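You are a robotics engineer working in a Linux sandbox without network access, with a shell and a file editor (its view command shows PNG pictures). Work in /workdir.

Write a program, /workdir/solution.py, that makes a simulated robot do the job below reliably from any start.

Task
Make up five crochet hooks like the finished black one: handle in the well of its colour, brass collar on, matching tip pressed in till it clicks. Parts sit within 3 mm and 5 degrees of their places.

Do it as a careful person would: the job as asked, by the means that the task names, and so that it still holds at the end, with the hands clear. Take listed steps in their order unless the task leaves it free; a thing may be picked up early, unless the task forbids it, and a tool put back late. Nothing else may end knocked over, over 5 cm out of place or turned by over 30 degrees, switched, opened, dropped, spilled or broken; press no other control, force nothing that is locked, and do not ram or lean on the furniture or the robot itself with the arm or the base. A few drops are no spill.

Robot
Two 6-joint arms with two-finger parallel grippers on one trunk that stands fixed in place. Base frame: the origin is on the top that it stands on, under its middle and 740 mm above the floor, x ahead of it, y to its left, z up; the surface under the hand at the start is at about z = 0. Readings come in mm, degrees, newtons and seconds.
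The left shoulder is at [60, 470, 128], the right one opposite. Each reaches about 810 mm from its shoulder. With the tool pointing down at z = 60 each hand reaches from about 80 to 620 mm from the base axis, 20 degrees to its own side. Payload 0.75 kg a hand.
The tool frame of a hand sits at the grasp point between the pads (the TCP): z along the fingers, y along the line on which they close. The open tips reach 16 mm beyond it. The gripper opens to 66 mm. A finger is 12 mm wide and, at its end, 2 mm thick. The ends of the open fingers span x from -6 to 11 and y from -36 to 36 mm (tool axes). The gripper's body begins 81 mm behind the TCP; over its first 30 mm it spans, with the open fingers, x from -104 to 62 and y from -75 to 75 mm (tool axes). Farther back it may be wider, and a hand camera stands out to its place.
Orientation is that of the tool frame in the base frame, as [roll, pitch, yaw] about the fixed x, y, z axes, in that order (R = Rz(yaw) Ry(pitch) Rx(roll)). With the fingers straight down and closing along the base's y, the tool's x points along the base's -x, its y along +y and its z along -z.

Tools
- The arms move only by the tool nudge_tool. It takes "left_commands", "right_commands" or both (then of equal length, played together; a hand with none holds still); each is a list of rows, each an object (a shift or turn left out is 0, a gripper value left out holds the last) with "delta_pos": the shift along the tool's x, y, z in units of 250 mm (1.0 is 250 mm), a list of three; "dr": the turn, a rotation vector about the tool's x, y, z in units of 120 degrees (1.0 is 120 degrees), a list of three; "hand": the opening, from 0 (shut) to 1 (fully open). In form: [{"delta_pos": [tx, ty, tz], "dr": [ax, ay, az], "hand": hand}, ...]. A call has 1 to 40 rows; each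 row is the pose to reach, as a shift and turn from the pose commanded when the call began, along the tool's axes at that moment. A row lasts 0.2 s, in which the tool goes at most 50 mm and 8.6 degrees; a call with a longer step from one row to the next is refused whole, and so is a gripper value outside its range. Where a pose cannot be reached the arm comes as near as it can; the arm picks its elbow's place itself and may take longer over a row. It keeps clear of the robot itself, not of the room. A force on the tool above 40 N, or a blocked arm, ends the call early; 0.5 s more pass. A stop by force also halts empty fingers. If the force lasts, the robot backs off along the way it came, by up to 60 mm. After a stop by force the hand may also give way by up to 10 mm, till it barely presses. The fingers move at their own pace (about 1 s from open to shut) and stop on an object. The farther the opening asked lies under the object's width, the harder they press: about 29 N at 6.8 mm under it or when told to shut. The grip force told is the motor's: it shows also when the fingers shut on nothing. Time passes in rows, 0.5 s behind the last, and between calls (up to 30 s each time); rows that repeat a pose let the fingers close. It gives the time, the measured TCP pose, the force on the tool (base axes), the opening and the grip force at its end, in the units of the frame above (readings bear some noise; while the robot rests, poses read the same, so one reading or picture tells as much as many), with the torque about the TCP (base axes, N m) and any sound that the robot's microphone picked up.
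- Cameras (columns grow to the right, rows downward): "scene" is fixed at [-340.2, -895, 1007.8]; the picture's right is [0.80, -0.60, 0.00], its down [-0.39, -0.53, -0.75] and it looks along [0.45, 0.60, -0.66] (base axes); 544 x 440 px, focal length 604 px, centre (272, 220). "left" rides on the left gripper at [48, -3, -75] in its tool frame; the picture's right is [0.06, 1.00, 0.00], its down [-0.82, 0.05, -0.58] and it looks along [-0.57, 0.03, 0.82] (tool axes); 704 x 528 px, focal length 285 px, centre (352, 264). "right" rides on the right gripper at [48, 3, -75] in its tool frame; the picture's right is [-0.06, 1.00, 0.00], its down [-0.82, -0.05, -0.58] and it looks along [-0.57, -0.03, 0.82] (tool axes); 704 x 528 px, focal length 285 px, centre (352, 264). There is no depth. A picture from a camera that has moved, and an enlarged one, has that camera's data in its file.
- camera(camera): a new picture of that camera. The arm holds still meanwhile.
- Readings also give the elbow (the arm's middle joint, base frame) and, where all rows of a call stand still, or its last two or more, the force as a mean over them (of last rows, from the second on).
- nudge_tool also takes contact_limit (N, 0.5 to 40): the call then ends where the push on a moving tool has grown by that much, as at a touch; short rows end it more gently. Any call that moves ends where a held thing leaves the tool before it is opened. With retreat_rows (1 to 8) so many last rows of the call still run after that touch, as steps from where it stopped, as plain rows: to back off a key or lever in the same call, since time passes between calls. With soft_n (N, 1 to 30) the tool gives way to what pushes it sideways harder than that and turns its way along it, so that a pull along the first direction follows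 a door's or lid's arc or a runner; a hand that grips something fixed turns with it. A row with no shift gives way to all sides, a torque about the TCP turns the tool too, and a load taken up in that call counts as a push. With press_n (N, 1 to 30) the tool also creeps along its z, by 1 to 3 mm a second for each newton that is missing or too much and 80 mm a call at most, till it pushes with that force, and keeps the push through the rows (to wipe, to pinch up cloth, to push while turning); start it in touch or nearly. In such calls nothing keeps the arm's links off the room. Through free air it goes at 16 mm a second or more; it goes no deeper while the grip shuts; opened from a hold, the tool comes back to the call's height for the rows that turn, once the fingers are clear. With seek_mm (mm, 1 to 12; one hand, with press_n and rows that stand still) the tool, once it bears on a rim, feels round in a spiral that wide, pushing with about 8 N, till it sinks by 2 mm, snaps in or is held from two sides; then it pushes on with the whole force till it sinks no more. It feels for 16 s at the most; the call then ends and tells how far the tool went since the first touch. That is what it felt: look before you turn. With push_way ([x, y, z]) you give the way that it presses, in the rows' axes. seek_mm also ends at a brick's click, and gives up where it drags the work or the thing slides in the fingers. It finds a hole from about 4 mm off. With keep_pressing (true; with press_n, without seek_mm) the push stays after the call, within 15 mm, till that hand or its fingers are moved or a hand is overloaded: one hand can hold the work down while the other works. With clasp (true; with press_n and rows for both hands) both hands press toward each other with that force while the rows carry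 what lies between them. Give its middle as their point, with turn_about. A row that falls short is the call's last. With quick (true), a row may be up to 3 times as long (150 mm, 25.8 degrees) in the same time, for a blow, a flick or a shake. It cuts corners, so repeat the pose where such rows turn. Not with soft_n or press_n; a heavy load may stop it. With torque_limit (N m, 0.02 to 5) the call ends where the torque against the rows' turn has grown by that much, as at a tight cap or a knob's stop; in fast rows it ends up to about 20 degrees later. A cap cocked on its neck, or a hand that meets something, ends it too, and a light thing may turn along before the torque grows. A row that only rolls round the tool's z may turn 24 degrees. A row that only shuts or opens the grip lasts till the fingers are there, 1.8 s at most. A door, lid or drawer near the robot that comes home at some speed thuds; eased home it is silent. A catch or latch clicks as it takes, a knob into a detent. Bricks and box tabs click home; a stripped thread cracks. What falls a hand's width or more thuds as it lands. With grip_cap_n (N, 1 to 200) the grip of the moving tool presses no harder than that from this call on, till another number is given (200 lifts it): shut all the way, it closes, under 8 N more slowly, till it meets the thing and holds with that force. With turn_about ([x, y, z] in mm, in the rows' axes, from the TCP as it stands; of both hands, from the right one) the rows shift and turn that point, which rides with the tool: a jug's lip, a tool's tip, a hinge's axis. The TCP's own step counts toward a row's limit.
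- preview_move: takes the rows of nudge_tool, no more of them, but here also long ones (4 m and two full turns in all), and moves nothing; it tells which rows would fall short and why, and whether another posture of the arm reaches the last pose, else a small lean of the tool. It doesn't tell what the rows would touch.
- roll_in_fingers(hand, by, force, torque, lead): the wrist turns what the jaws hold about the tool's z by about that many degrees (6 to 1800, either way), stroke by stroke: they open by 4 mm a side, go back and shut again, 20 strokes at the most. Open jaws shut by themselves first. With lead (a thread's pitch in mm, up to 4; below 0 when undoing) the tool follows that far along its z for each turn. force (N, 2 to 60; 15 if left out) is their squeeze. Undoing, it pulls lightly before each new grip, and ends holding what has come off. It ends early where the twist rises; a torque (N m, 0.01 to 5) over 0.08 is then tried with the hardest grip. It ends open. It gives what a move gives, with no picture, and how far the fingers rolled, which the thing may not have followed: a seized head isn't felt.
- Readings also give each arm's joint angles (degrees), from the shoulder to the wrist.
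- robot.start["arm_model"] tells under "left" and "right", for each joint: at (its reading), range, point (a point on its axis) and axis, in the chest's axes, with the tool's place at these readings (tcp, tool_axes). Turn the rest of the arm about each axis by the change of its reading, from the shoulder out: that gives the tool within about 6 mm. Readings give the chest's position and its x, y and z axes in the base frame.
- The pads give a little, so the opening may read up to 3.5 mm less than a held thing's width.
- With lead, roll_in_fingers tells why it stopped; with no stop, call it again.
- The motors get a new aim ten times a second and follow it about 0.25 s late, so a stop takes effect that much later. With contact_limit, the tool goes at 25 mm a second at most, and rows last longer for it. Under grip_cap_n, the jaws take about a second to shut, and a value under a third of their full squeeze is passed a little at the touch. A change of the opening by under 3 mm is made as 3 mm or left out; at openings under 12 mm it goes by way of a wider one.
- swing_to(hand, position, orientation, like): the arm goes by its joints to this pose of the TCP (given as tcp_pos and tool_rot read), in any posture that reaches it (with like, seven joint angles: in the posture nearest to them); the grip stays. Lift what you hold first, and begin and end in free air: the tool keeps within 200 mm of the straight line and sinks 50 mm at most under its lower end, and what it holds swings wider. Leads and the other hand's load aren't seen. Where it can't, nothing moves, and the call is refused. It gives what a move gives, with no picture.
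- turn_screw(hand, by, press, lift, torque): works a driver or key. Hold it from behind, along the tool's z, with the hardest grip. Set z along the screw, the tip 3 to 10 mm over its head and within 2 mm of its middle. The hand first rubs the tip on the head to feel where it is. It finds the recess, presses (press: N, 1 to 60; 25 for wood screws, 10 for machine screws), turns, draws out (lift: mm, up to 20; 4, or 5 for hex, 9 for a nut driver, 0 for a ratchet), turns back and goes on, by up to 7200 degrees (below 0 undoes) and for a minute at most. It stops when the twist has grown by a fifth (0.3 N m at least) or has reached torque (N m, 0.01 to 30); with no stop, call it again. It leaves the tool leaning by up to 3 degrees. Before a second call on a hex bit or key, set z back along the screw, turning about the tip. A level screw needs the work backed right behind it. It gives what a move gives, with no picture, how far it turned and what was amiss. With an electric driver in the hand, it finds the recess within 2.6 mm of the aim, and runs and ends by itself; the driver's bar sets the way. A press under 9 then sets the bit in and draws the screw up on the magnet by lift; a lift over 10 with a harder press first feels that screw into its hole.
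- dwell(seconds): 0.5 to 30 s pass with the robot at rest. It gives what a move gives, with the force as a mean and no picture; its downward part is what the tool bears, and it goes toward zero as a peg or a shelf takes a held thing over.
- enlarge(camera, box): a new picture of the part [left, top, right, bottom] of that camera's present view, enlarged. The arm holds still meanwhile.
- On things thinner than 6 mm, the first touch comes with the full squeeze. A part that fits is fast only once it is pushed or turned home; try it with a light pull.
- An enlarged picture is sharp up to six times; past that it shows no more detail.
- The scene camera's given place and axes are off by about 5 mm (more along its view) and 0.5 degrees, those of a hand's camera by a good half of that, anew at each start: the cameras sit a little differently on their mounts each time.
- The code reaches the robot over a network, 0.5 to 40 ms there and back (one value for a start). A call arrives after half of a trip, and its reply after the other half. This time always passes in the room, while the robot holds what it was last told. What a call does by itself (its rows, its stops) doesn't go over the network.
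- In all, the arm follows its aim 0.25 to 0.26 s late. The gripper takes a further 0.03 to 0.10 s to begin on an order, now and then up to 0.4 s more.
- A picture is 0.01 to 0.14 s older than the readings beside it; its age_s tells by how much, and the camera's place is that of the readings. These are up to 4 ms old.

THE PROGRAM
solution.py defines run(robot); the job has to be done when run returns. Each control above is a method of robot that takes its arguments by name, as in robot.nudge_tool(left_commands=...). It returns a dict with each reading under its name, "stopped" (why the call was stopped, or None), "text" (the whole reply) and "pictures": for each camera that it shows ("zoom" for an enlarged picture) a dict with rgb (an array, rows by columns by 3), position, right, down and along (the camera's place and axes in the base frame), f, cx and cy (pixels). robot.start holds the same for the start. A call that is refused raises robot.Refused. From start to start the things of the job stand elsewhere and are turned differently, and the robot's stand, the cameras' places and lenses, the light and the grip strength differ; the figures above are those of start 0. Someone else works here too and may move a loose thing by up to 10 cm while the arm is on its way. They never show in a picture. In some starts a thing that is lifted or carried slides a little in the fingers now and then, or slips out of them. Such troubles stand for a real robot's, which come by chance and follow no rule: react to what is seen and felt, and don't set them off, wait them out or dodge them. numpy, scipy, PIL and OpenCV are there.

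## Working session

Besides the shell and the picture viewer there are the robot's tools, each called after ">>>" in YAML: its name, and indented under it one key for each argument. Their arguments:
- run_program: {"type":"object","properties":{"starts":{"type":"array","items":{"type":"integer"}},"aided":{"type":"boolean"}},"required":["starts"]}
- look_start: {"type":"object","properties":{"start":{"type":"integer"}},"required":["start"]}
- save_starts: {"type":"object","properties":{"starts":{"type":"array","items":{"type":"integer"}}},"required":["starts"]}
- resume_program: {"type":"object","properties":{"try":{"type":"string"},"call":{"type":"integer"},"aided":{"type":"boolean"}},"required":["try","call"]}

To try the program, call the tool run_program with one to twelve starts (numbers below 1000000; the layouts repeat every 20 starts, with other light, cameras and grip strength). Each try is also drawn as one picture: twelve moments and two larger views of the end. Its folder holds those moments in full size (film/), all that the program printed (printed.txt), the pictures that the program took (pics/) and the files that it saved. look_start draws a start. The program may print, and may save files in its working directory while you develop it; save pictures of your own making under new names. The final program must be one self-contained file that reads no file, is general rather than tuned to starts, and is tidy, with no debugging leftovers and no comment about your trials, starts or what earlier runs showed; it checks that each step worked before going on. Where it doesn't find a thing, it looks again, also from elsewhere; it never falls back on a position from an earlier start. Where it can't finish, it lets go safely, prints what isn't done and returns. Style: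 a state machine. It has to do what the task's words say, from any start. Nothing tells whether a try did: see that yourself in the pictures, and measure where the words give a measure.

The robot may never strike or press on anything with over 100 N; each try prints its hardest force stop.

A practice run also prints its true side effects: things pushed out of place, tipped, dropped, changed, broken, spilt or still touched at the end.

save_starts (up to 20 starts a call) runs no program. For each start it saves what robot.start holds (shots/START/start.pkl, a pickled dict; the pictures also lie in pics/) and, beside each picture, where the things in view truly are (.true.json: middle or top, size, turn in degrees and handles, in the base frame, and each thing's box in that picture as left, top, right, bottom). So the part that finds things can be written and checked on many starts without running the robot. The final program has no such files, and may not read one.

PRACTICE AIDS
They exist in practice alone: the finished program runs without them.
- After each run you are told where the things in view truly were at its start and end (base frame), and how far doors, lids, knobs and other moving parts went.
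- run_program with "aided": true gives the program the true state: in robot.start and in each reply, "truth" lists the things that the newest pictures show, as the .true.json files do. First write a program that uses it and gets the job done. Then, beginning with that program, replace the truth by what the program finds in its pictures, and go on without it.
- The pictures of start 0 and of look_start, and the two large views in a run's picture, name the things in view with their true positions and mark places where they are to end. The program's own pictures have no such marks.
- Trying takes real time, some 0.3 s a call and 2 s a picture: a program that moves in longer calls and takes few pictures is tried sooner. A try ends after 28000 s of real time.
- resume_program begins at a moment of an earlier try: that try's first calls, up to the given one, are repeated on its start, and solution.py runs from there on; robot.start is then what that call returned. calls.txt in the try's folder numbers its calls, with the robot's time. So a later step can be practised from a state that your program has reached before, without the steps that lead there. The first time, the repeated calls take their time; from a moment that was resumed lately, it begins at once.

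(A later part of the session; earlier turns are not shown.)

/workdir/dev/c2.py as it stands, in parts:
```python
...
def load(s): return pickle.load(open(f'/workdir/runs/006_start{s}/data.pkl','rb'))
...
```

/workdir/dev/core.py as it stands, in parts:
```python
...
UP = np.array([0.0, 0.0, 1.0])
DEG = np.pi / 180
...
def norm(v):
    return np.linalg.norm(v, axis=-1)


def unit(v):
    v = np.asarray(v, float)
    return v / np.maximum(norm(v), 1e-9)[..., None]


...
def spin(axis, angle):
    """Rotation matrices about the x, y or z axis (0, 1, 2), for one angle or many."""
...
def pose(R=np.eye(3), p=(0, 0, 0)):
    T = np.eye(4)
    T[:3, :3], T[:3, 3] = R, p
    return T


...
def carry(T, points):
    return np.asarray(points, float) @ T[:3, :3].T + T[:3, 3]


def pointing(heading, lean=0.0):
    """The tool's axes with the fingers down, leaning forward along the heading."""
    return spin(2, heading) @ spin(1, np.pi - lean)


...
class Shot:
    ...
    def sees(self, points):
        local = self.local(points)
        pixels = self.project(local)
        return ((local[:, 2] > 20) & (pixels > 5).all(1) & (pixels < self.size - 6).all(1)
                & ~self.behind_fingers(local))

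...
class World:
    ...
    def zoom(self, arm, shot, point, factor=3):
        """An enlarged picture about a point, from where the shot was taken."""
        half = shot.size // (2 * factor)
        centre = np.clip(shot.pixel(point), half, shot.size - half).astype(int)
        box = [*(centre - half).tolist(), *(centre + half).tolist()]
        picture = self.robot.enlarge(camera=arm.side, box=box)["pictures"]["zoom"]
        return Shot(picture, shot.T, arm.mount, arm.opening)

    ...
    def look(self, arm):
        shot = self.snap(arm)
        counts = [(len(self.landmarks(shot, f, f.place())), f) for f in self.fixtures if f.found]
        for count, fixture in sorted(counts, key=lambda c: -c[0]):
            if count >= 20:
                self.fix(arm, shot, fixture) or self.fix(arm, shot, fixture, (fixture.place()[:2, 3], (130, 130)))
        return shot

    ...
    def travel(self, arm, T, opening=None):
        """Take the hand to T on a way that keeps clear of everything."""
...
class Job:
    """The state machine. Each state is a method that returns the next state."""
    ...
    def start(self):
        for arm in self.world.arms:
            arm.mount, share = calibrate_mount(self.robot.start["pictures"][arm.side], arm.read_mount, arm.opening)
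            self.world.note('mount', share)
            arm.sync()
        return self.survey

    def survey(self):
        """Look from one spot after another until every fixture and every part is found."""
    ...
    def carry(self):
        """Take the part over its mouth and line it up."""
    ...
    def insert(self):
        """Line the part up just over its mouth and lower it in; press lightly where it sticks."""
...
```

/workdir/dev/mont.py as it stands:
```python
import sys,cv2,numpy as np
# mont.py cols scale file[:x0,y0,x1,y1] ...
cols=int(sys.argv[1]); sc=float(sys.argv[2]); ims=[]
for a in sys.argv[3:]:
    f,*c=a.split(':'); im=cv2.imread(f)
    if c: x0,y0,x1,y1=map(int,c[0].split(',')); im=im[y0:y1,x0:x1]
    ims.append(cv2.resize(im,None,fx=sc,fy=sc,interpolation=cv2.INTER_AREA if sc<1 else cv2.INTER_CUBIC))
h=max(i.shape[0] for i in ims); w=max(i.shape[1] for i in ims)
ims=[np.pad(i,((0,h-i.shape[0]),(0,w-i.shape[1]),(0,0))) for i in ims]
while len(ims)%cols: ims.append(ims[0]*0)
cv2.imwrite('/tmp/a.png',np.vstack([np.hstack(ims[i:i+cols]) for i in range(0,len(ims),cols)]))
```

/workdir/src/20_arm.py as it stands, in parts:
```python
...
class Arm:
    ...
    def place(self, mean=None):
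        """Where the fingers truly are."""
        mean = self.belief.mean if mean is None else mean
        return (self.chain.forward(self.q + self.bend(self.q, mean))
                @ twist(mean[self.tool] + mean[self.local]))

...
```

```bash
cd /workdir; cat src/60_job.py; cat dev/dbg.py dev/build.sh dev/ins.py
```

```text
# ---------------------------------------------------------------- the job

PAD = np.array([2.9, 0.0, 11.0])  # where the pads hold a part, in the tool frame
SPOTS = ((290, 150), (290, -450), (290, -130), (290, -290), (290, 10), (290, 290), (380, -450),
         (380, -130), (380, 150), (200, -130), (200, -400), (200, 150))


class Move:
    """One transfer: an arm takes a part with a certain grasp and sets it into a mouth."""

    def __init__(self, arm, part, lean, heading, goal, cost):
        self.arm, self.part, self.lean, self.heading, self.goal, self.cost = arm, part, lean, heading, goal, cost
        self.setting, self.tries = None, 0
        self.opening = part.width + 17


class Goal:
    """Where a part goes: its seat on a fixture, how deep that lies, and the hook it belongs to."""

    def __init__(self, fixture, seat, depth, colour=None):
        self.fixture, self.seat, self.depth, self.colour = fixture, np.array(seat, float), depth, colour

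    def point(self):
        return carry(self.fixture.place(), self.seat)


def grasp(part, foot, heading, lean):
    """The tool's pose that holds an upright part whose foot is at a point."""
    R = pointing(heading, lean)
    return pose(R, foot + part.hold * UP - R @ PAD)


class Job:
    """The state machine. Each state is a method that returns the next state."""

    def __init__(self, robot):
        self.robot, self.world = robot, World(robot)
        self.hooks = {colour: {} for colour in COLOURS}
        self.move = None
        self.troubles = 0

    def run(self):
        state = self.start
        while state:
            try:
                self.world.note('STATE', state.__name__, self.move and (self.move.arm.side, str(self.move.part)))
                state = state()
            except (Trouble, self.robot.Refused) as trouble:
                print(f"{state.__name__}: {trouble}")
                self.world.note('TROUBLE', trouble)
                self.troubles += 1
                state = self.recover if state != self.finish else None

    # ------------------------------------------------------------ states

    def start(self):
        for arm in self.world.arms:
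            arm.mount, share = calibrate_mount(self.robot.start["pictures"][arm.side], arm.read_mount, arm.opening)
            self.world.note('mount', share)
            arm.sync()
        return self.survey

    def survey(self):
        """Look from one spot after another until every fixture and every part is found."""
        world = self.world
        for spot in SPOTS:
            if all(f.found for f in world.fixtures) and not self.missing():
                return self.choose
            arm = world.left if spot[1] > 0 else world.right
            self.make_room(arm)
            world.travel(arm, self.view(arm, spot), arm.FULL_OPENING)
            shot = world.look(arm)
            for fixture in (world.stand, world.tray, world.rack):
                if not fixture.found:
                    world.fix(arm, shot, fixture, (np.array(spot), (130, 170)))
            for part in self.missing():
                home = world.rack if part.kind == "handle" else world.tray
                if home.found:
                    world.hunt(shot, part, spot, 170)
        print("not found:", *[f.name for f in world.fixtures if not f.found], *self.missing())
        return self.finish

    def choose(self):
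        """Plan the next transfer: first the handles, then the collars, then the tips."""
        world = self.world
        if self.missing():
            return self.survey
        for kind in SEATS:
            todo = [colour for colour in COLOURS if kind not in self.hooks[colour]]
            if todo:
                break
        else:
            return self.finish
        moves = []
        for colour in todo if kind == "handle" else todo[-1:]:
            part = (next(c for c in world.collars if not c.fitted) if kind == "collar"
                    else getattr(world, kind + "s")[colour])
            seat = world.stand.wells[colour] + (SEATS[kind] - WELL_DEPTH) * UP
            goal = Goal(world.stand, seat, WELL_DEPTH if kind == "handle" else 12.0, colour)
            foot = part.place()[:3, 3]
            moves += [self.plan(arm, part, foot, goal) for arm in world.arms]
            for hole in world.holes if kind == "handle" else []:
                for first, second in itertools.permutations(world.arms):
                    move = self.plan(first, part, foot, Goal(world.rack, hole, 13.0))
                    if move.cost < np.inf:
                        move.cost += 6 + self.plan(second, part, move.goal.point(), goal).cost
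                        moves.append(move)
        self.move = move = min(moves, key=lambda m: m.cost)
        world.note('plan', move.arm.side, move.part, move.goal.colour, move.cost, move.lean / DEG, move.heading / DEG, move.setting and move.setting / DEG)
        if move.cost == np.inf:
            raise Trouble(f"no arm can take a {kind} to its place")
        return self.approach

    def approach(self):
        """Bring the open fingers around the part, measuring it on the way down."""
        world, move = self.world, self.move
        arm, part = move.arm, move.part
        self.make_room(arm)

        def above(height):
            T = part.place()
            foot = carry(T, part.hold * UP) - (part.hold - height) * UP
            return grasp(part, foot, move.heading, move.lean)

        top = part.length - part.hold + 5
        world.travel(arm, above(top + 35), move.opening)
        for height in (top + 8, 6, 0):
            shot = world.look(arm)
            if part.kind == "tip":
                shot = world.zoom(arm, shot, carry(part.place(), 25 * UP), 2)
            off = world.refit(shot, part)
            if off is None or not world.coloured(shot, part, part.place()):
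                last, part.local = part.place()[:3, 3], None
                world.hunt(shot, part, last, 110)
                raise Trouble(f"the {part} is not where it was")
            arm.settle(above(height), PAD, 1.0 if height == 0 else 2.5)
        return self.take

    def take(self):
        """Shut the fingers and lift the part clear."""
        world, move = self.world, self.move
        arm, part = move.arm, move.part
        T, holder = part.place(), part.holder
        arm.grip(0, 4)
        if not self.holds(arm, part):
            part.local = None
            raise Trouble(f"missed the {part}")
        if holder is world.rack and part.kind == "handle" and T[2, 3] < BOARD_TOP - 5:
            world.holes.append(part.local[:3, 3].copy())
        part.put(T, arm)
        part.local[1, 3] -= carry(part.local, part.hold * UP)[1]
        arm.held = part
        if not arm.slide(shifted(arm.place(), 32 * UP), learn=False) or not self.holds(arm, part):
            raise Trouble(f"could not lift the {part}")
        self.measure_held(world.look(arm))
        return self.carry

    def carry(self):
        """Take the part over its mouth and line it up."""
        world, move = self.world, self.move
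        arm, part, goal = move.arm, move.part, move.goal
        handle = self.hooks[goal.colour]["handle"] if part.kind != "handle" else None
        world.travel(arm, self.over_seat(goal.depth + 42))
        for height in (16, 6):
            close = self.measure_held(world.look(arm))
            if handle and world.refit(close, handle, 0.4, 0.3, 0.015) is None:
                raise Trouble(f"cannot see the {handle}")
            arm.settle(self.over_seat(goal.depth + height), part.local[:3, 3], 1.5)
        return self.insert

    def insert(self):
        """Line the part up just over its mouth and lower it in; press lightly where it sticks."""
        world, move = self.world, self.move
        arm, part, goal = move.arm, move.part, move.goal
        foot = part.local[:3, 3]
        world.look(arm)
        arm.settle(self.over_seat(goal.depth + 2), foot, 0.6, 7)
        stride = np.clip(14 / arm.firmness(), 3.0, 7.0)
        rest = 3.0 if part.kind == "tip" else 0.6
        push, bias = 0.0, np.zeros(3)
        for _ in range(24):
            off = part.place()[:3, 3] - self.seat()
            self.world.note('left', off, push)
            if off[2] < rest + 0.9 or push > 13:
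                break
            if off[2] < goal.depth - 4 and not bias.any():
                bias = off * [1, 1, 0]
            step = min(off[2] - rest, 2.0 if push else stride)
            if not arm.inch(shifted(self.over_seat(off[2] - step), bias), foot, push, learn=False):
                break
            gain = off[2] - (part.place()[2, 3] - self.seat()[2])
            push = push + 3 if gain < 0.3 * step else max(push - 3, 0)
        if part.place()[2, 3] - self.seat()[2] < (goal.depth - 4 if part.kind == "tip" else 4):
            return self.press if part.kind == "tip" else self.release
        move.tries += 1
        if move.tries > 4:
            raise Trouble(f"the {part} does not go in")
        arm.relax()
        arm.slide(shifted(arm.place(), (goal.depth + 12 - off[2]) * UP), learn=False)
        return self.carry

    def press(self):
        """Push the tip straight down, harder and harder, until it clicks."""
        arm, part = self.move.arm, self.move.part
        for push in range(6, 40, 4):
            done = arm.inch(shifted(arm.place(), -UP), part.local[:3, 3], push)
            self.world.note('pressed', push, part.place()[:3, 3] - self.seat(), arm.reply["text"][-150:].replace("\n", "|"))
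            if "click" in arm.reply["text"]:
                return self.release
            if not done:
                break
        print(f"no click from the {part}")
        return self.release

    def release(self):
        world, move = self.world, self.move
        arm, part, goal = move.arm, move.part, move.goal
        seat = self.seat()
        arm.relax()
        arm.grip(move.opening - 3)
        arm.held = None
        part.put(pose(p=seat), goal.fixture)
        arm.slide(shifted(arm.place(), (part.length - part.hold + 25) * UP), 15.0, learn=False)
        return self.check

    def check(self):
        """See that the part sits in its place."""
        world, move = self.world, self.move
        arm, part, goal = move.arm, move.part, move.goal
        shot = world.zoom(arm, world.look(arm), carry(part.place(), min(part.length / 2, 20) * UP), 2)
        off = world.refit(shot, part, 0.6, 4.0)
        world.note('check', part, off)
        if goal.colour:
            self.hooks[goal.colour][part.kind], part.fitted = part, True
        else:
            world.holes = [hole for hole in world.holes if norm(hole - goal.seat) > 5]
        return self.choose

    def recover(self):
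        if self.troubles > 3 or any(arm.held for arm in self.world.arms):
            return self.finish
        return self.choose

    def finish(self):
        """Let go, take the hands clear and say what is not done."""
        for arm in self.world.arms:
            self.park(arm)
        for colour, hook in self.hooks.items():
            for kind in SEATS:
                if kind not in hook:
                    print(f"not done: the {kind} of the {colour} hook")

    # ------------------------------------------------------------ helpers

    def missing(self):
        world = self.world
        return [part for part in (*world.handles.values(), *world.tips.values(), *world.collars) if part.local is None]

    @staticmethod
    def holds(arm, part):
        return part.width - 4 < arm.opening < part.width + 1.5

    @staticmethod
    def view(arm, spot, height=260.0):
        """A pose from which the hand's camera looks down on a spot."""
        heading = bearing(np.array(spot) - arm.chain.shoulder[:2])
        for back in range(0, 400, 20):
            T = pose(pointing(heading, min(back, 150) / 10 * DEG), [*spot, height] - back * spin(2, heading)[:, 0])
            if arm.chain.slack(arm.posture(T)) > 0:
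                break
        return T

    def park(self, arm):
        home = arm.chain.shoulder * [0, 1.1, 0] + [330, 0, 270]
        if norm(arm.place()[:3, 3] - home) > 40:
            self.world.travel(arm, pose(pointing(0), home))

    def make_room(self, arm):
        self.park(self.world.arms[arm is self.world.left])

    def seat(self):
        """Where the foot of the part in hand is to end."""
        part, goal = self.move.part, self.move.goal
        if part.kind == "handle":
            return goal.point()
        return carry(self.hooks[goal.colour]["handle"].place(), 102 * UP) - 12 * UP

    def over_seat(self, height):
        """The tool's pose that has the part in hand upright, at a height over its seat."""
        move = self.move
        R = pointing(move.setting + bearing(move.goal.fixture.place()[:, 0]), move.lean)
        R = aligning(R @ move.part.local[:3, 2], UP) @ R
        return pose(R, self.seat() + height * UP - R @ move.part.local[:3, 3])

    def measure_held(self, shot):
        """Measure how the part sits between the pads. Returns the enlarged shot."""
        world, arm, part = self.world, self.move.arm, self.move.part
        if not self.holds(arm, part):
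            raise Trouble(f"lost the {part}")
        close = world.zoom(arm, shot, carry(part.place(), (0.6 * part.hold if part.kind == "handle" else -8) * UP), 2)
        turn = {"handle": 0.08, "collar": 0.03, "tip": 0.04}[part.kind]
        T, share, _ = world.fit(close, part, part.place(), arm.place() @ pose(p=PAD), [3, 0.6, 3, 0.01, turn, 0.01],
                                (20, 12, 7, 4, 3))
        if share > 0.5:
            part.put(T, arm)
        world.note('held', part, carry(part.local, part.hold * UP), part.local[:3, 2])
        return close

    def strain(self, arm, part, foot, heading, lean):
        """How awkward it is to work on an upright part with this grasp; infinite if it can't be done."""
        world = self.world
        T = grasp(part, foot, heading, lean)
        postures = np.array([arm.posture(shifted(T, height * UP)) for height in (0, 14, 30, 48, 68)])
        if min(arm.chain.slack(q) for q in postures) < 0:
            return np.inf
        near = [other for other in world.parts() if other is part or norm(other.place()[:2, 3] - foot[:2]) < 8]
        gap = world.clearance(arm, postures, part.width + 17, but=near, other_arm=False)
        if gap[0] < 1 or gap[1:].min() < 4:
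            return np.inf
        elbow, roll, pitch, turn = np.abs(postures[0, 2:]) / DEG
        return (max(0, 14 - gap[1:].min()) * 0.6 + max(0, 60 - elbow) / 8 + (roll / 45) ** 2
                + max(0, 35 - pitch) / 8 + (turn / 110) ** 2 + (lean / DEG / 22) ** 2)

    def plan(self, arm, part, foot, goal):
        """The easiest way for an arm to take a part from `foot` to the goal."""
        world = self.world
        best = Move(arm, part, 0.0, 0.0, goal, np.inf)
        if max(norm(point[:2] - arm.chain.shoulder[:2]) for point in (foot, goal.point())) > 720:
            return best
        turns = np.arange(0, 360, 15) * DEG
        yaw = bearing(goal.fixture.place()[:, 0])
        facing = bearing(world.tip_facing()) if part.kind == "tip" else 0.0
        for lean in np.array([0, 12, 22, 30, 36] if part.kind == "handle" else [0, 12]) * DEG:
            if 2 * (lean / DEG / 22) ** 2 > best.cost:
                break
            takes = np.array([self.strain(arm, part, foot, facing + turn, lean) for turn in turns])
            if takes.min() == np.inf:
                continue
            sets = np.array([self.strain(arm, part, goal.point(), yaw + turn, lean) for turn in turns])
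            sets += 2 * np.cos(turns) ** 4 * (goal.fixture is world.stand)
            i, j = [(takes + sets).argmin()] * 2 if part.kind == "tip" else (takes.argmin(), sets.argmin())
            if takes[i] + sets[j] < best.cost:
                best = Move(arm, part, lean, facing + turns[i], goal, takes[i] + sets[j])
                best.setting = turns[j]
        return best


def run(robot):
    Job(robot).run()


# ---- dev hooks
import pickle, time, os
np.set_printoptions(suppress=True, precision=2, linewidth=200)
_LOG = open('log.txt', 'w')
_N = [0]
_LAST = {'shot': None, 'im': None, 'name': None}
def L(*a):
    print(*[round(float(x), 2) if isinstance(x, (float, np.floating)) else x for x in a], file=_LOG, flush=True)
def _canvas(shot):
    if _LAST['shot'] is not shot:
        _N[0] += 1
        _LAST.update(shot=shot, name='v%03d.jpg' % _N[0], im=cv2.resize(np.clip(shot.rgb[:, :, ::-1], 0, 255).astype('uint8'), None, fx=1.5, fy=1.5, interpolation=cv2.INTER_CUBIC))
    return _LAST['im']
def _dots(shot, P, col):
    im = _canvas(shot)
    for p in shot.pixel(P): cv2.circle(im, tuple(np.clip((p + 0.5) * 1.5 * 8 - 4, -1e5, 1e5).astype(int).tolist()), 8, col, -1, cv2.LINE_AA, 3)
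def _note(self, kind, *a):
    if kind == 'fit':
        shot, part, edges, offset, good, change = a
        _dots(shot, edges[good, :3], (0, 255, 0)); _dots(shot, edges[~good, :3], (0, 0, 255))
        cv2.imwrite(_LAST['name'], _LAST['im'])
        L('   fit', _LAST['name'], part, 'share', good.mean(), len(good), 'bias', np.median(offset), change[:3], change[3:] / DEG)
    else:
        L('  ', kind, *a)
World.note = _note
_send = Arm.send
def _dsend(self, aims, opening=None, **o):
    r = _send(self, aims, opening, **o); rep = self.reply
    L('    mv', self.side[0], 't', rep['time'], 'n', len(aims), 'at', self.place()[:3, 3], 'lag', (self.q - self.chain.solve(self.aim)) / DEG, 'F', self.force, 'w', self.opening, rep[self.side + '_grasp_force'], o or '', rep['stopped'] or '', [l for l in rep['text'].split('\n') if 'sound' in l or 'click' in l or 'thud' in l] or '')
    if o or not r: L('    TEXT', rep['text'][:400].replace('\n', ' | '), [k for k in rep if not k.startswith(('left_', 'right_', 'chest'))])
    return r
Arm.send = _dsend
_MOVES = []
_follow = Arm.follow
def _dfollow(self, postures, pace=32.0, rest=2, opening=None, learn=True, **o):
    q0, c0, sy = self.q.copy(), self.chain.solve(self.aim), self.synced
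    r = _follow(self, postures, pace, rest, opening, learn, **o)
    _MOVES.append(dict(side=self.side, q0=q0, c0=c0, q1=self.q.copy(), c1=self.chain.solve(self.aim), via=np.array(postures), pace=pace, rest=rest, learn=learn, ok=r and sy, way=self.way.copy(), load=self.chain.jacobian(self.q)[1], J=self.chain.jacobian(self.q)[0], F=self.force, t=self.reply['time']))
    return r
Arm.follow = _dfollow
_run = run
def run(robot):
    try: _run(robot)
    finally: pickle.dump(_MOVES, open('moves.pkl', 'wb'))
#!/bin/bash
# usage: build.sh [suffix files...]
cd /workdir; cat src/[0-9]*.py "$@" > solution.py; python3 -c "import ast;ast.parse(open('solution.py').read())"; cat src/[0-9]*.py > dev/core.py
import sys,re
f,pat=sys.argv[1],sys.argv[2]
on=False;last=''
for l in open(f):
    if 'STATE' in l:
        on = pat in l and any(k in l for k in ('insert','press','release','check'))
        if on: print(l.strip())
        continue
    if not on: continue
    if l.strip().startswith('mv'):
        m=re.search(r'lag (\[.*?\]) F (\[.*?\]) w (\S+) \S+(.*)',l); last='lag %s F %s w %s %s'%(m[1],m[2],m[3],m[4].strip()[:90])
    elif l.strip().startswith(('left','pressed')):
        print('  ',re.sub(r'\].*\|.*',']',l.strip())[:40].ljust(40),last); last=''
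    elif l.strip().startswith(('check','TROUBLE','held')): print('  ',l.strip()[:100])
```

View /workdir/start0/pics/000_scene.png

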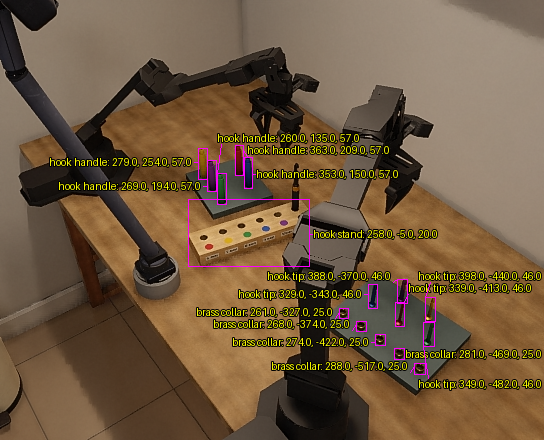

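```bash
cd /workdir; ls runs | tail -5; ls runs/017* | head; ls runs/017*/* | head -30; du -sh runs; df -h . | tail -1
```

```text
016_start1
017_start0
017_start1
017_start2
017_start3
runs/017_start0:
calls.txt
film
film.png
log.txt
moves.pkl
pics
printed.txt
solution.py
v001.jpg
runs/017_start0/calls.txt
runs/017_start0/film.png
runs/017_start0/log.txt
runs/017_start0/moves.pkl
runs/017_start0/printed.txt
runs/017_start0/solution.py
runs/017_start0/v001.jpg
runs/017_start0/v002.jpg
runs/017_start0/v003.jpg
runs/017_start0/v004.jpg
runs/017_start0/v005.jpg
runs/017_start0/v006.jpg
runs/017_start0/v007.jpg
runs/017_start0/v008.jpg
runs/017_start0/v009.jpg
runs/017_start0/v010.jpg
runs/017_start0/v011.jpg
runs/017_start0/v012.jpg
runs/017_start0/v013.jpg
runs/017_start0/v014.jpg
runs/017_start0/v015.jpg
runs/017_start0/v016.jpg
runs/017_start0/v017.jpg
runs/017_start0/v018.jpg
runs/017_start0/v019.jpg
runs/017_start0/v020.jpg
runs/017_start0/v021.jpg
runs/017_start0/v022.jpg
runs/017_start0/v023.jpg
runs/017_start0/v024.jpg
1.2G	runs
/dev/vda        252G  2.7G   79G   4% /
```

```bash
cd /workdir; grep -n "STATE" runs/017_start1/log.txt | grep tip | head -60 | cut -c1-80 | awk 'NR%1==0' | head -24; python3 dev/ins.py runs/017_start1/log.txt "blue tip"; grep -n "blue tip" runs/017_start1/log.txt | grep fit | cut -c1-130
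```

```text
833:   STATE approach ('right', 'purple tip')
843:   STATE take ('right', 'purple tip')
848:   STATE carry ('right', 'purple tip')
864:   STATE insert ('right', 'purple tip')
889:   STATE press ('right', 'purple tip')
909:   STATE release ('right', 'purple tip')
913:   STATE check ('right', 'purple tip')
917:   STATE choose ('right', 'purple tip')
919:   STATE approach ('right', 'blue tip')
930:   STATE take ('right', 'blue tip')
935:   STATE carry ('right', 'blue tip')
949:   STATE insert ('right', 'blue tip')
966:   STATE press ('right', 'blue tip')
986:   STATE release ('right', 'blue tip')
990:   STATE check ('right', 'blue tip')
993:   STATE choose ('right', 'blue tip')
995:   STATE approach ('right', 'green tip')
1007:   STATE take ('right', 'green tip')
1012:   STATE carry ('right', 'green tip')
1025:   STATE insert ('right', 'green tip')
1042:   STATE press ('right', 'green tip')
1061:   STATE release ('right', 'green tip')
1065:   STATE check ('right', 'green tip')
1069:   STATE choose ('right', 'green tip')
STATE insert ('right', 'blue tip')
   left [-0.46  0.39 12.85] 0.0             lag [-0.01  0.31  0.08  0.19 -0.06  0.06] F [1.6 2.9 4.5] w 7.5 
   left [-0.09 -0.25 10.53] 0               lag [-0.01 -0.34  0.12  0.02 -0.06 -0.12] F [-0.8 -1.1  7.3] w 7.5 
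   left [1.69 1.74 6.01] 0                  lag [-0.02 -0.27 -0.62 -0.04  0.22  0.16] F [ 6.3  8.2 17. ] w 7.5 
   left [1.38 0.4  4.29] 0                  lag [-0.03 -0.18 -0.23 -0.13  0.07  0.06] F [ 4.1  6.7 12.7] w 7.5 
   left [2.21 2.01 3.74] 0                  lag [-0.04  0.01 -0.07 -0.07 -0.17  0.05] F [ 6.1  6.5 11.7] w 7.5 
STATE press ('right', 'blue tip')
   pressed 6 [1.5  1.35 2.7 ]               lag [-0.02 -0.39 -0.45 -0.09  0.01  0.07] F [ 2.4  3.8 13.4] w 7.5 
   pressed 10 [1.4  1.05 2.6 ]              lag [-0.03 -0.91 -0.63 -0.12 -0.01  0.06] F [ 2.4  3.  17.1] w 7.5 
   pressed 14 [1.26 0.9  2.49]              lag [-0.04 -1.18 -0.97 -0.14  0.12  0.06] F [ 2.2  5.3 20.5] w 7.7 
   pressed 18 [0.96 1.   1.99]              lag [ 0.   -1.59 -1.17 -0.16  0.06  0.1 ] F [ 6.   6.5 25.4] w 7.7 
   pressed 22 [0.43 0.15 0.37]              lag [-0.01 -2.02 -1.05 -0.18 -0.16  0.09] F [ 4.7  6.5 26.7] w 7.7 
   pressed 26 [-0.04 -0.66 -0.75]           lag [-0.03 -2.3  -1.15 -0.19 -0.12  0.08] F [ 4.7  5.5 27.9] w 7.7 
   pressed 30 [-0.3  -1.35 -3.9 ]           lag [-0.02 -2.3  -1.41 -0.29  0.04  0.12] F [ 4.7  4.6 27.4] w 7.7 
   pressed 34 [-0.33 -1.7  -5.82]           lag [-0.04 -2.95 -1.45 -0.31 -0.05  0.1 ] F [-1.1 -0.8 30.5] w 7.7 
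   pressed 38 [ 0.1  -1.72 -5.69]  row 3 (r lag [-0.  0.  0.  0.  0. -0.] F [-0.3 -1.1  1.3] w 7.7 stopped in row 3 (right hand): the force on the tool passed its limit at 40 N (the reading
STATE release ('right', 'blue tip')
STATE check ('right', 'blue tip')
   check blue tip None
109:   fit v003.jpg blue tip share 1.0 19 bias -0.26 [-0.1  -0.   -0.03] [ 0.01  0.02 -0.  ]
923:   fit v089.jpg blue tip share 1.0 14 bias -0.1 [ 1.81  0.68 -0.07] [-0.01  0.02  0.  ]
926:   fit v090.jpg blue tip share 1.0 16 bias -0.11 [-0.03 -0.12 -0.13] [-0.22  0.08 -0.  ]
928:   fit v091.jpg blue tip share 1.0 18 bias -0.1 [-0.36 -0.29 -0.21] [-0.13  0.18 -0.  ]
933:   fit v092.jpg blue tip share 1.0 10 bias -0.12 [-0.65 -0.04  1.7 ] [ 0.01 -0.6   0.  ]
939:   fit v093.jpg blue tip share 0.4 10 bias 0.09 [ 0.27  0.21 -0.78] [-0.03 -0.02 -0.  ]
944:   fit v094.jpg blue tip share 1.0 9 bias 0.04 [ 0.07  0.03 -1.74] [-0.01  0.44 -0.  ]
```

```bash
cd /workdir; python3 dev/mont.py 2 0.62 runs/017_start1/v089.jpg runs/017_start1/v091.jpg runs/017_start1/v093.jpg runs/017_start1/v094.jpg
```

```text
(no output)
```

View /tmp/a.png

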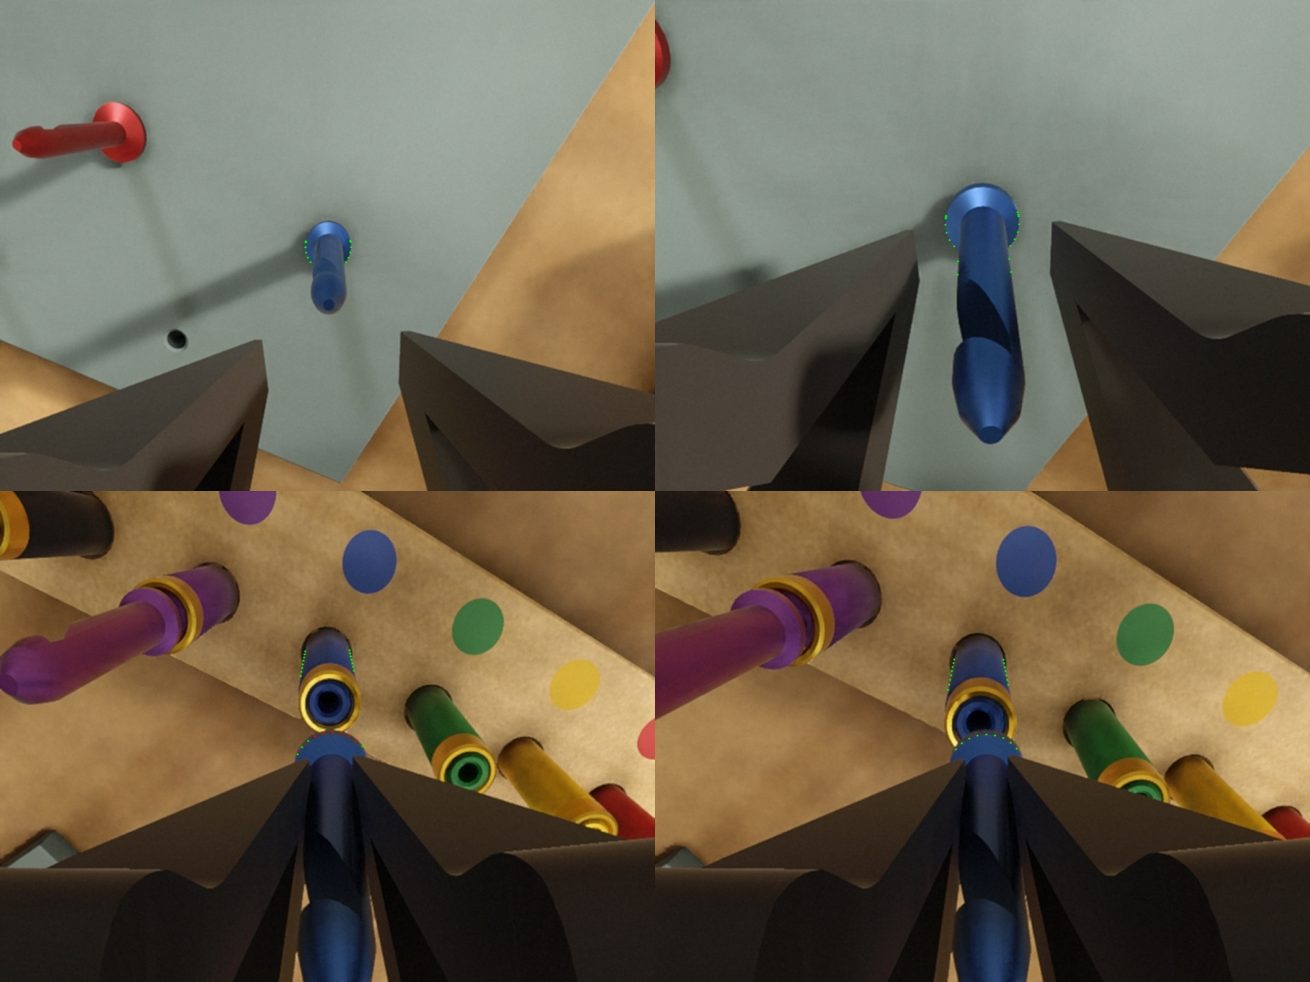

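```bash
cd /workdir; grep -c . runs/017_start1/calls.txt; ls runs/017_start1/pics | grep -c png; grep -n "enlarge" runs/017_start1/calls.txt | sed -n '48,75p' | cut -c1-100; grep -l "seek_mm\|press_n" dev/*.py runs/*/solution.py | head
```

```text
697
221
465:465 686.0 s enlarge
494:494 723.9 s enlarge
499:499 731.4 s enlarge
502:502 733.5 s enlarge
505:505 736.3 s enlarge
510:510 742.0 s enlarge
514:514 747.7 s enlarge
517:517 749.9 s enlarge
544:544 783.5 s enlarge
549:549 790.8 s enlarge
552:552 792.8 s enlarge
555:555 795.7 s enlarge
561:561 802.6 s enlarge
565:565 809.7 s enlarge
568:568 811.9 s enlarge
593:593 842.2 s enlarge
597:597 848.6 s enlarge
600:600 850.6 s enlarge
603:603 853.7 s enlarge
608:608 859.3 s enlarge
612:612 865.4 s enlarge
615:615 867.5 s enlarge
641:641 899.2 s enlarge
645:645 905.8 s enlarge
648:648 907.9 s enlarge
651:651 911.0 s enlarge
657:657 918.0 s enlarge
661:661 924.0 s enlarge
dev/e8.py
runs/012_start0/solution.py
runs/012_start1/solution.py
runs/012_start2/solution.py
runs/013_start0/solution.py
runs/013_start1/solution.py
runs/013_start2/solution.py
runs/013_start3/solution.py
runs/014_start1/solution.py
runs/015_start1/solution.py
```

```bash
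cd /workdir; ls runs/017_start1/pics | grep png | sed -n '176,192p' | tr '\n' ' '; cat dev/e8.py; grep -n "press_n" runs/013_start1/solution.py; sed -n 556,570p runs/017_start1/calls.txt | cut -c1-150
```

```text
592_zoom.png 596_right.png 597_zoom.png 599_right.png 600_zoom.png 602_right.png 603_zoom.png 608_right.png 609_zoom.png 613_right.png 614_zoom.png 616_right.png 617_zoom.png 619_right.png 641_right.png 642_zoom.png 645_right.png 
import pickle
def run(robot):
    w = World(robot); Lh, R = w.arms; D = []
    R.sync(); Lh.sync()
    def go(T, tag, n=3, **o):
        ok = R.send([T] * n, **o)
        D.append((tag, T.copy(), R.chain.solve(T), R.q.copy(), R.reply['right_joint angles'], R.reply['right_tcp_pos'], R.reply['right_tool_rot'], R.reply['time'], R.reply['right_wrist_force'], R.reply['right_ft_torque'], R.reply['text'], ok))
        return ok
    for site, lean in (([520, -330], 0), ([150, -230], 0.2)):
        h = bearing(np.array(site) - R.chain.shoulder[:2]); T = pose(pointing(h, lean), [*site, 200])
        R.follow([R.posture(shifted(R.place(), [0, 0, 220 - R.place()[2, 3]])), R.posture(T)], opening=0); R.slide(shifted(T, -160 * UP), 25)
        R.synced = False; R.sync(); T = R.aim
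        for k in range(22):
            T = shifted(T, -3.5 * UP)
            if not go(T, 'down') or R.force[2] > 26: break
        c = R.chain.solve(T)
        for j, a in ((4, 1.5), (2, 1.0), (0, 1.0), (3, 1.5)):
            for s in (1, -1, 0):
                q = c.copy(); q[j] += s * a * DEG; go(R.chain.forward(q), 'j%d' % (j + 1))
        R.slide(shifted(R.place(), 15 * UP)); R.slide(shifted(R.place(), -12 * UP))
        for f in (8, 16, 24):
            go(R.aim, 'press%d' % f, 10, press_n=f, push_way=(-UP @ R.aim[:3, :3]).tolist())
        go(R.aim, 'after')
        R.lose_aim(); R.send([shifted(R.aim, 40 * UP), shifted(R.aim, 80 * UP), shifted(R.aim, 120 * UP)]); R.lose_aim(); R.sync()
    pickle.dump(D, open('data.pkl', 'wb'))
1151:            arm.send([arm.aim] * 10, press_n=force, push_way=(-UP @ arm.aim[:3, :3]).tolist())
556 797.2 s nudge_tool
557 798.6 s nudge_tool
558 800.3 s nudge_tool
559 802.6 s nudge_tool
560 802.6 s camera
561 802.6 s enlarge
562 807.3 s nudge_tool
563 809.6 s nudge_tool
564 809.6 s camera
565 809.7 s enlarge
566 811.8 s nudge_tool
567 811.8 s camera
568 811.9 s enlarge
569 813.5 s nudge_tool
570 813.5 s camera
```

```bash
cd /workdir; P=runs/017_start1/pics; ls $P | grep png | sed -n '164,176p' | tr '\n' ' '; python3 dev/mont.py 2 0.95 $P/564_right.png $P/613_right.png $P/555_zoom.png $P/567_right.png
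```

```text
548_right.png 549_zoom.png 551_right.png 552_zoom.png 556_right.png 557_zoom.png 560_right.png 561_zoom.png 563_right.png 564_zoom.png 567_right.png 591_right.png 592_zoom.png [ WARN:0@0.011] global loadsave.cpp:275 findDecoder imread_('runs/017_start1/pics/564_right.png'): can't open/read file: check file path/integrity
Traceback (most recent call last):
  File "/workdir/dev/mont.py", line 7, in <module>
    ims.append(cv2.resize(im,None,fx=sc,fy=sc,interpolation=cv2.INTER_AREA if sc<1 else cv2.INTER_CUBIC))
               ~~~~~~~~~~^^^^^^^^^^^^^^^^^^^^^^^^^^^^^^^^^^^^^^^^^^^^^^^^^^^^^^^^^^^^^^^^^^^^^^^^^^^^^^^
cv2.error: OpenCV(4.12.0) /io/opencv/modules/imgproc/src/resize.cpp:4208: error: (-215:Assertion failed) !ssize.empty() in function 'resize'
```

View /tmp/a.png

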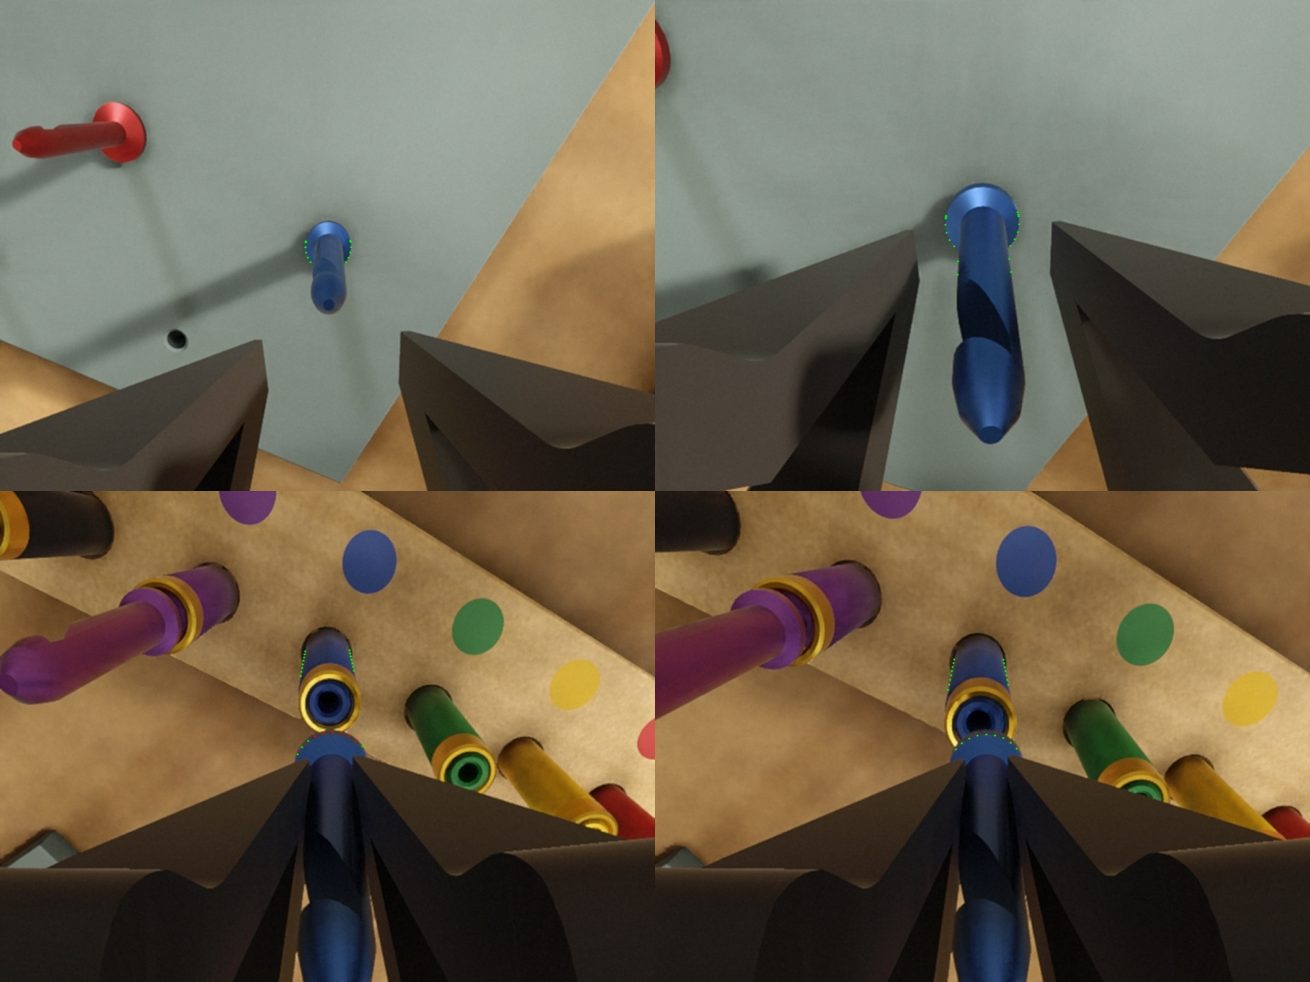

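```bash
cd /workdir; P=runs/017_start1/pics; python3 dev/mont.py 2 0.9 $P/556_right.png $P/563_right.png $P/608_right.png $P/567_right.png
```

```text
(no output)
```

View /tmp/a.png

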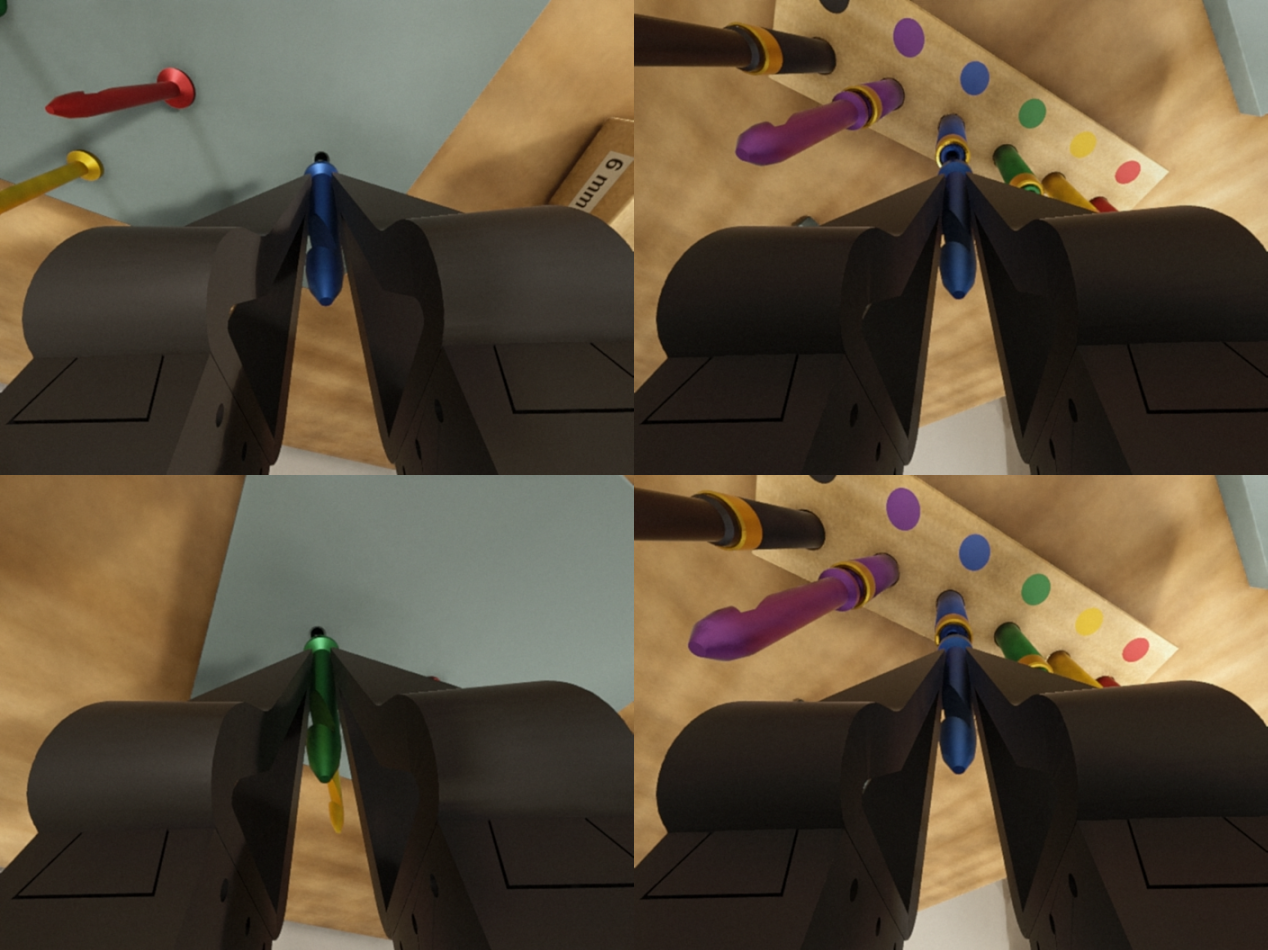

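```bash
cd /workdir; cat > dev/e9.py <<'EOF'
import pickle
def run(robot):
    job = Job(robot); w = job.world; job.start(); job.survey(); R = w.right; D = []
    c = np.mean([t.place()[:3, 3] for t in w.tips.values()], 0)
    for heading, lean in ((0.0, 35), (0.9, 35), (-0.9, 30)):
        try:
            Rm = pointing(heading, lean * DEG)
            w.travel(R, pose(Rm, c * [1, 1, 0] + [0, 0, 115] - 110 * spin(2, heading)[:, 0]), 66)
        except Trouble as t:
            print(t); continue
        shot = w.look(R)
        for k, t in w.tips.items():
            if shot.sees(carry(t.place(), [[0, 0, 15], [0, 0, 76]])).all():
                z = w.zoom(R, shot, carry(t.place(), 44 * UP), 3)
                D.append((k, t.place(), z.T, z.focal, z.centre, z.rgb.astype('uint8')))
    pickle.dump(D, open('data.pkl', 'wb')); print(len(D))
EOF
dev/build.sh dev/e9.py
```

```text
(no output)
```

>>> run_program:
  starts: [1]

```text
start 1: the program ran to its end; ended at 90 s after 49 calls; force stops 0; side effects: none; picture: runs/018_start1/film.png
truly, at the start (base frame, mm): hook stand middle [309.0, -131.0, 20.0], turned 23.0 degrees; hook handle middle [329.0, 197.0, 57.0], turned -98.0 degrees; brass collar middle [213.0, -324.0, 25.0], turned -85.0 degrees; hook handle middle [244.0, 239.0, 57.0], turned -98.0 degrees; brass collar middle [217.0, -371.0, 25.0], turned -85.0 degrees; hook handle middle [228.0, 120.0, 57.0], turned -98.0 degrees; brass collar middle [221.0, -419.0, 25.0], turned -85.0 degrees; hook handle middle [321.0, 137.0, 57.0], turned -98.0 degrees; brass collar middle [225.0, -467.0, 25.0], turned -85.0 degrees; hook handle middle [236.0, 179.0, 57.0], turned -98.0 degrees; brass collar middle [228.0, -515.0, 25.0],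 turned -85.0 degrees; hook tip middle [285.0, -414.0, 46.0], turned -85.0 degrees; hook tip middle [343.0, -445.0, 46.0], turned -85.0 degrees; hook tip middle [291.0, -484.0, 46.0], turned -85.0 degrees; hook tip middle [280.0, -344.0, 46.0], turned -85.0 degrees; hook tip middle [337.0, -375.0, 46.0], turned -85.0 degrees
truly, at the end (base frame, mm): hook stand middle [309.0, -131.0, 20.0], turned 23.0 degrees; hook handle middle [329.0, 197.0, 57.0], turned -98.0 degrees; brass collar middle [213.0, -324.0, 25.0], turned -85.0 degrees; hook handle middle [244.0, 239.0, 57.0], turned -98.0 degrees; brass collar middle [217.0, -371.0, 25.0], turned -85.0 degrees; hook handle middle [228.0, 120.0, 57.0], turned -98.0 degrees; brass collar middle [221.0, -419.0, 25.0], turned -85.0 degrees; hook handle middle [321.0, 137.0, 57.0], turned -98.0 degrees; brass collar middle [225.0, -467.0, 25.0], turned -85.0 degrees; hook handle middle [236.0, 179.0, 57.0], turned -98.0 degrees; brass collar middle [228.0, -515.0, 25.0], turned -85.0 degrees; hook tip middle [285.0, -414.0, 46.0], turned -85.0 degrees; hook tip middle [343.0, -445.0, 46.0], turned -85.0 degrees; hook tip middle [291.0, -484.0, 46.0], turned -85.0 degrees; hook tip middle [280.0, -344.0, 46.0], turned -85.0 degrees; hook tip middle [337.0, -375.0, 46.0], turned -85.0 degrees
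the arm was stopped on its way
8
```

```bash
cd /workdir; cat > dev/g1.py <<'EOF'
import sys,pickle; sys.path.insert(0,'/workdir/dev')
from core import *
D=pickle.load(open('/workdir/runs/018_start1/data.pkl','rb'))
ims=[]
for k,T,C,f,c,rgb in D:
    # rectify onto the plane through the axis that faces the camera
    eye=C[:3,3]; foot=np.r_[T[:2,3],7.5]; u=unit(np.cross(UP,foot-eye))
    zs=np.arange(84,6,-0.1); xs=np.arange(-9,9,0.1)
    P=foot+zs[:,None,None]*UP+xs[None,:,None]*u
    L=(P-eye)@C[:3,:3]; px=c+f*L[...,:2]/L[...,2:]
    im=cv2.remap(rgb,px.astype(np.float32),None,cv2.INTER_CUBIC)[:,:,::-1].copy()
    for z in range(10,84,2):
        y=int((84-z)*10); cv2.line(im,(0,y),(14 if z%10==0 else 6,y),(0,0,0),1)
        if z%10==0: cv2.putText(im,str(z),(14,y+4),0,0.4,(0,0,0),1)
    d=eye-foot-76*UP
    cv2.putText(im,'%d deg'%np.degrees(np.arctan2(d[2],norm(d[:2]))),(100,14),0,0.45,(0,0,0),1)
    ims.append(im)
cv2.imwrite('/tmp/a.png',np.hstack(ims))
EOF
python3 dev/g1.py; tail -12 runs/018_start1/calls.txt | cut -c1-200; grep -v "camera\|enlarge" runs/018_start1/calls.txt | awk 'length>40' | head
```

```text
37 84.1 s camera
38 84.1 s enlarge
39 84.2 s enlarge
40 84.2 s enlarge
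41 86.4 s nudge_tool
42 90.2 s nudge_tool
43 90.2 s camera
44 90.2 s enlarge
45 90.2 s enlarge
46 90.3 s enlarge
47 90.3 s enlarge
48 90.3 s enlarge
```

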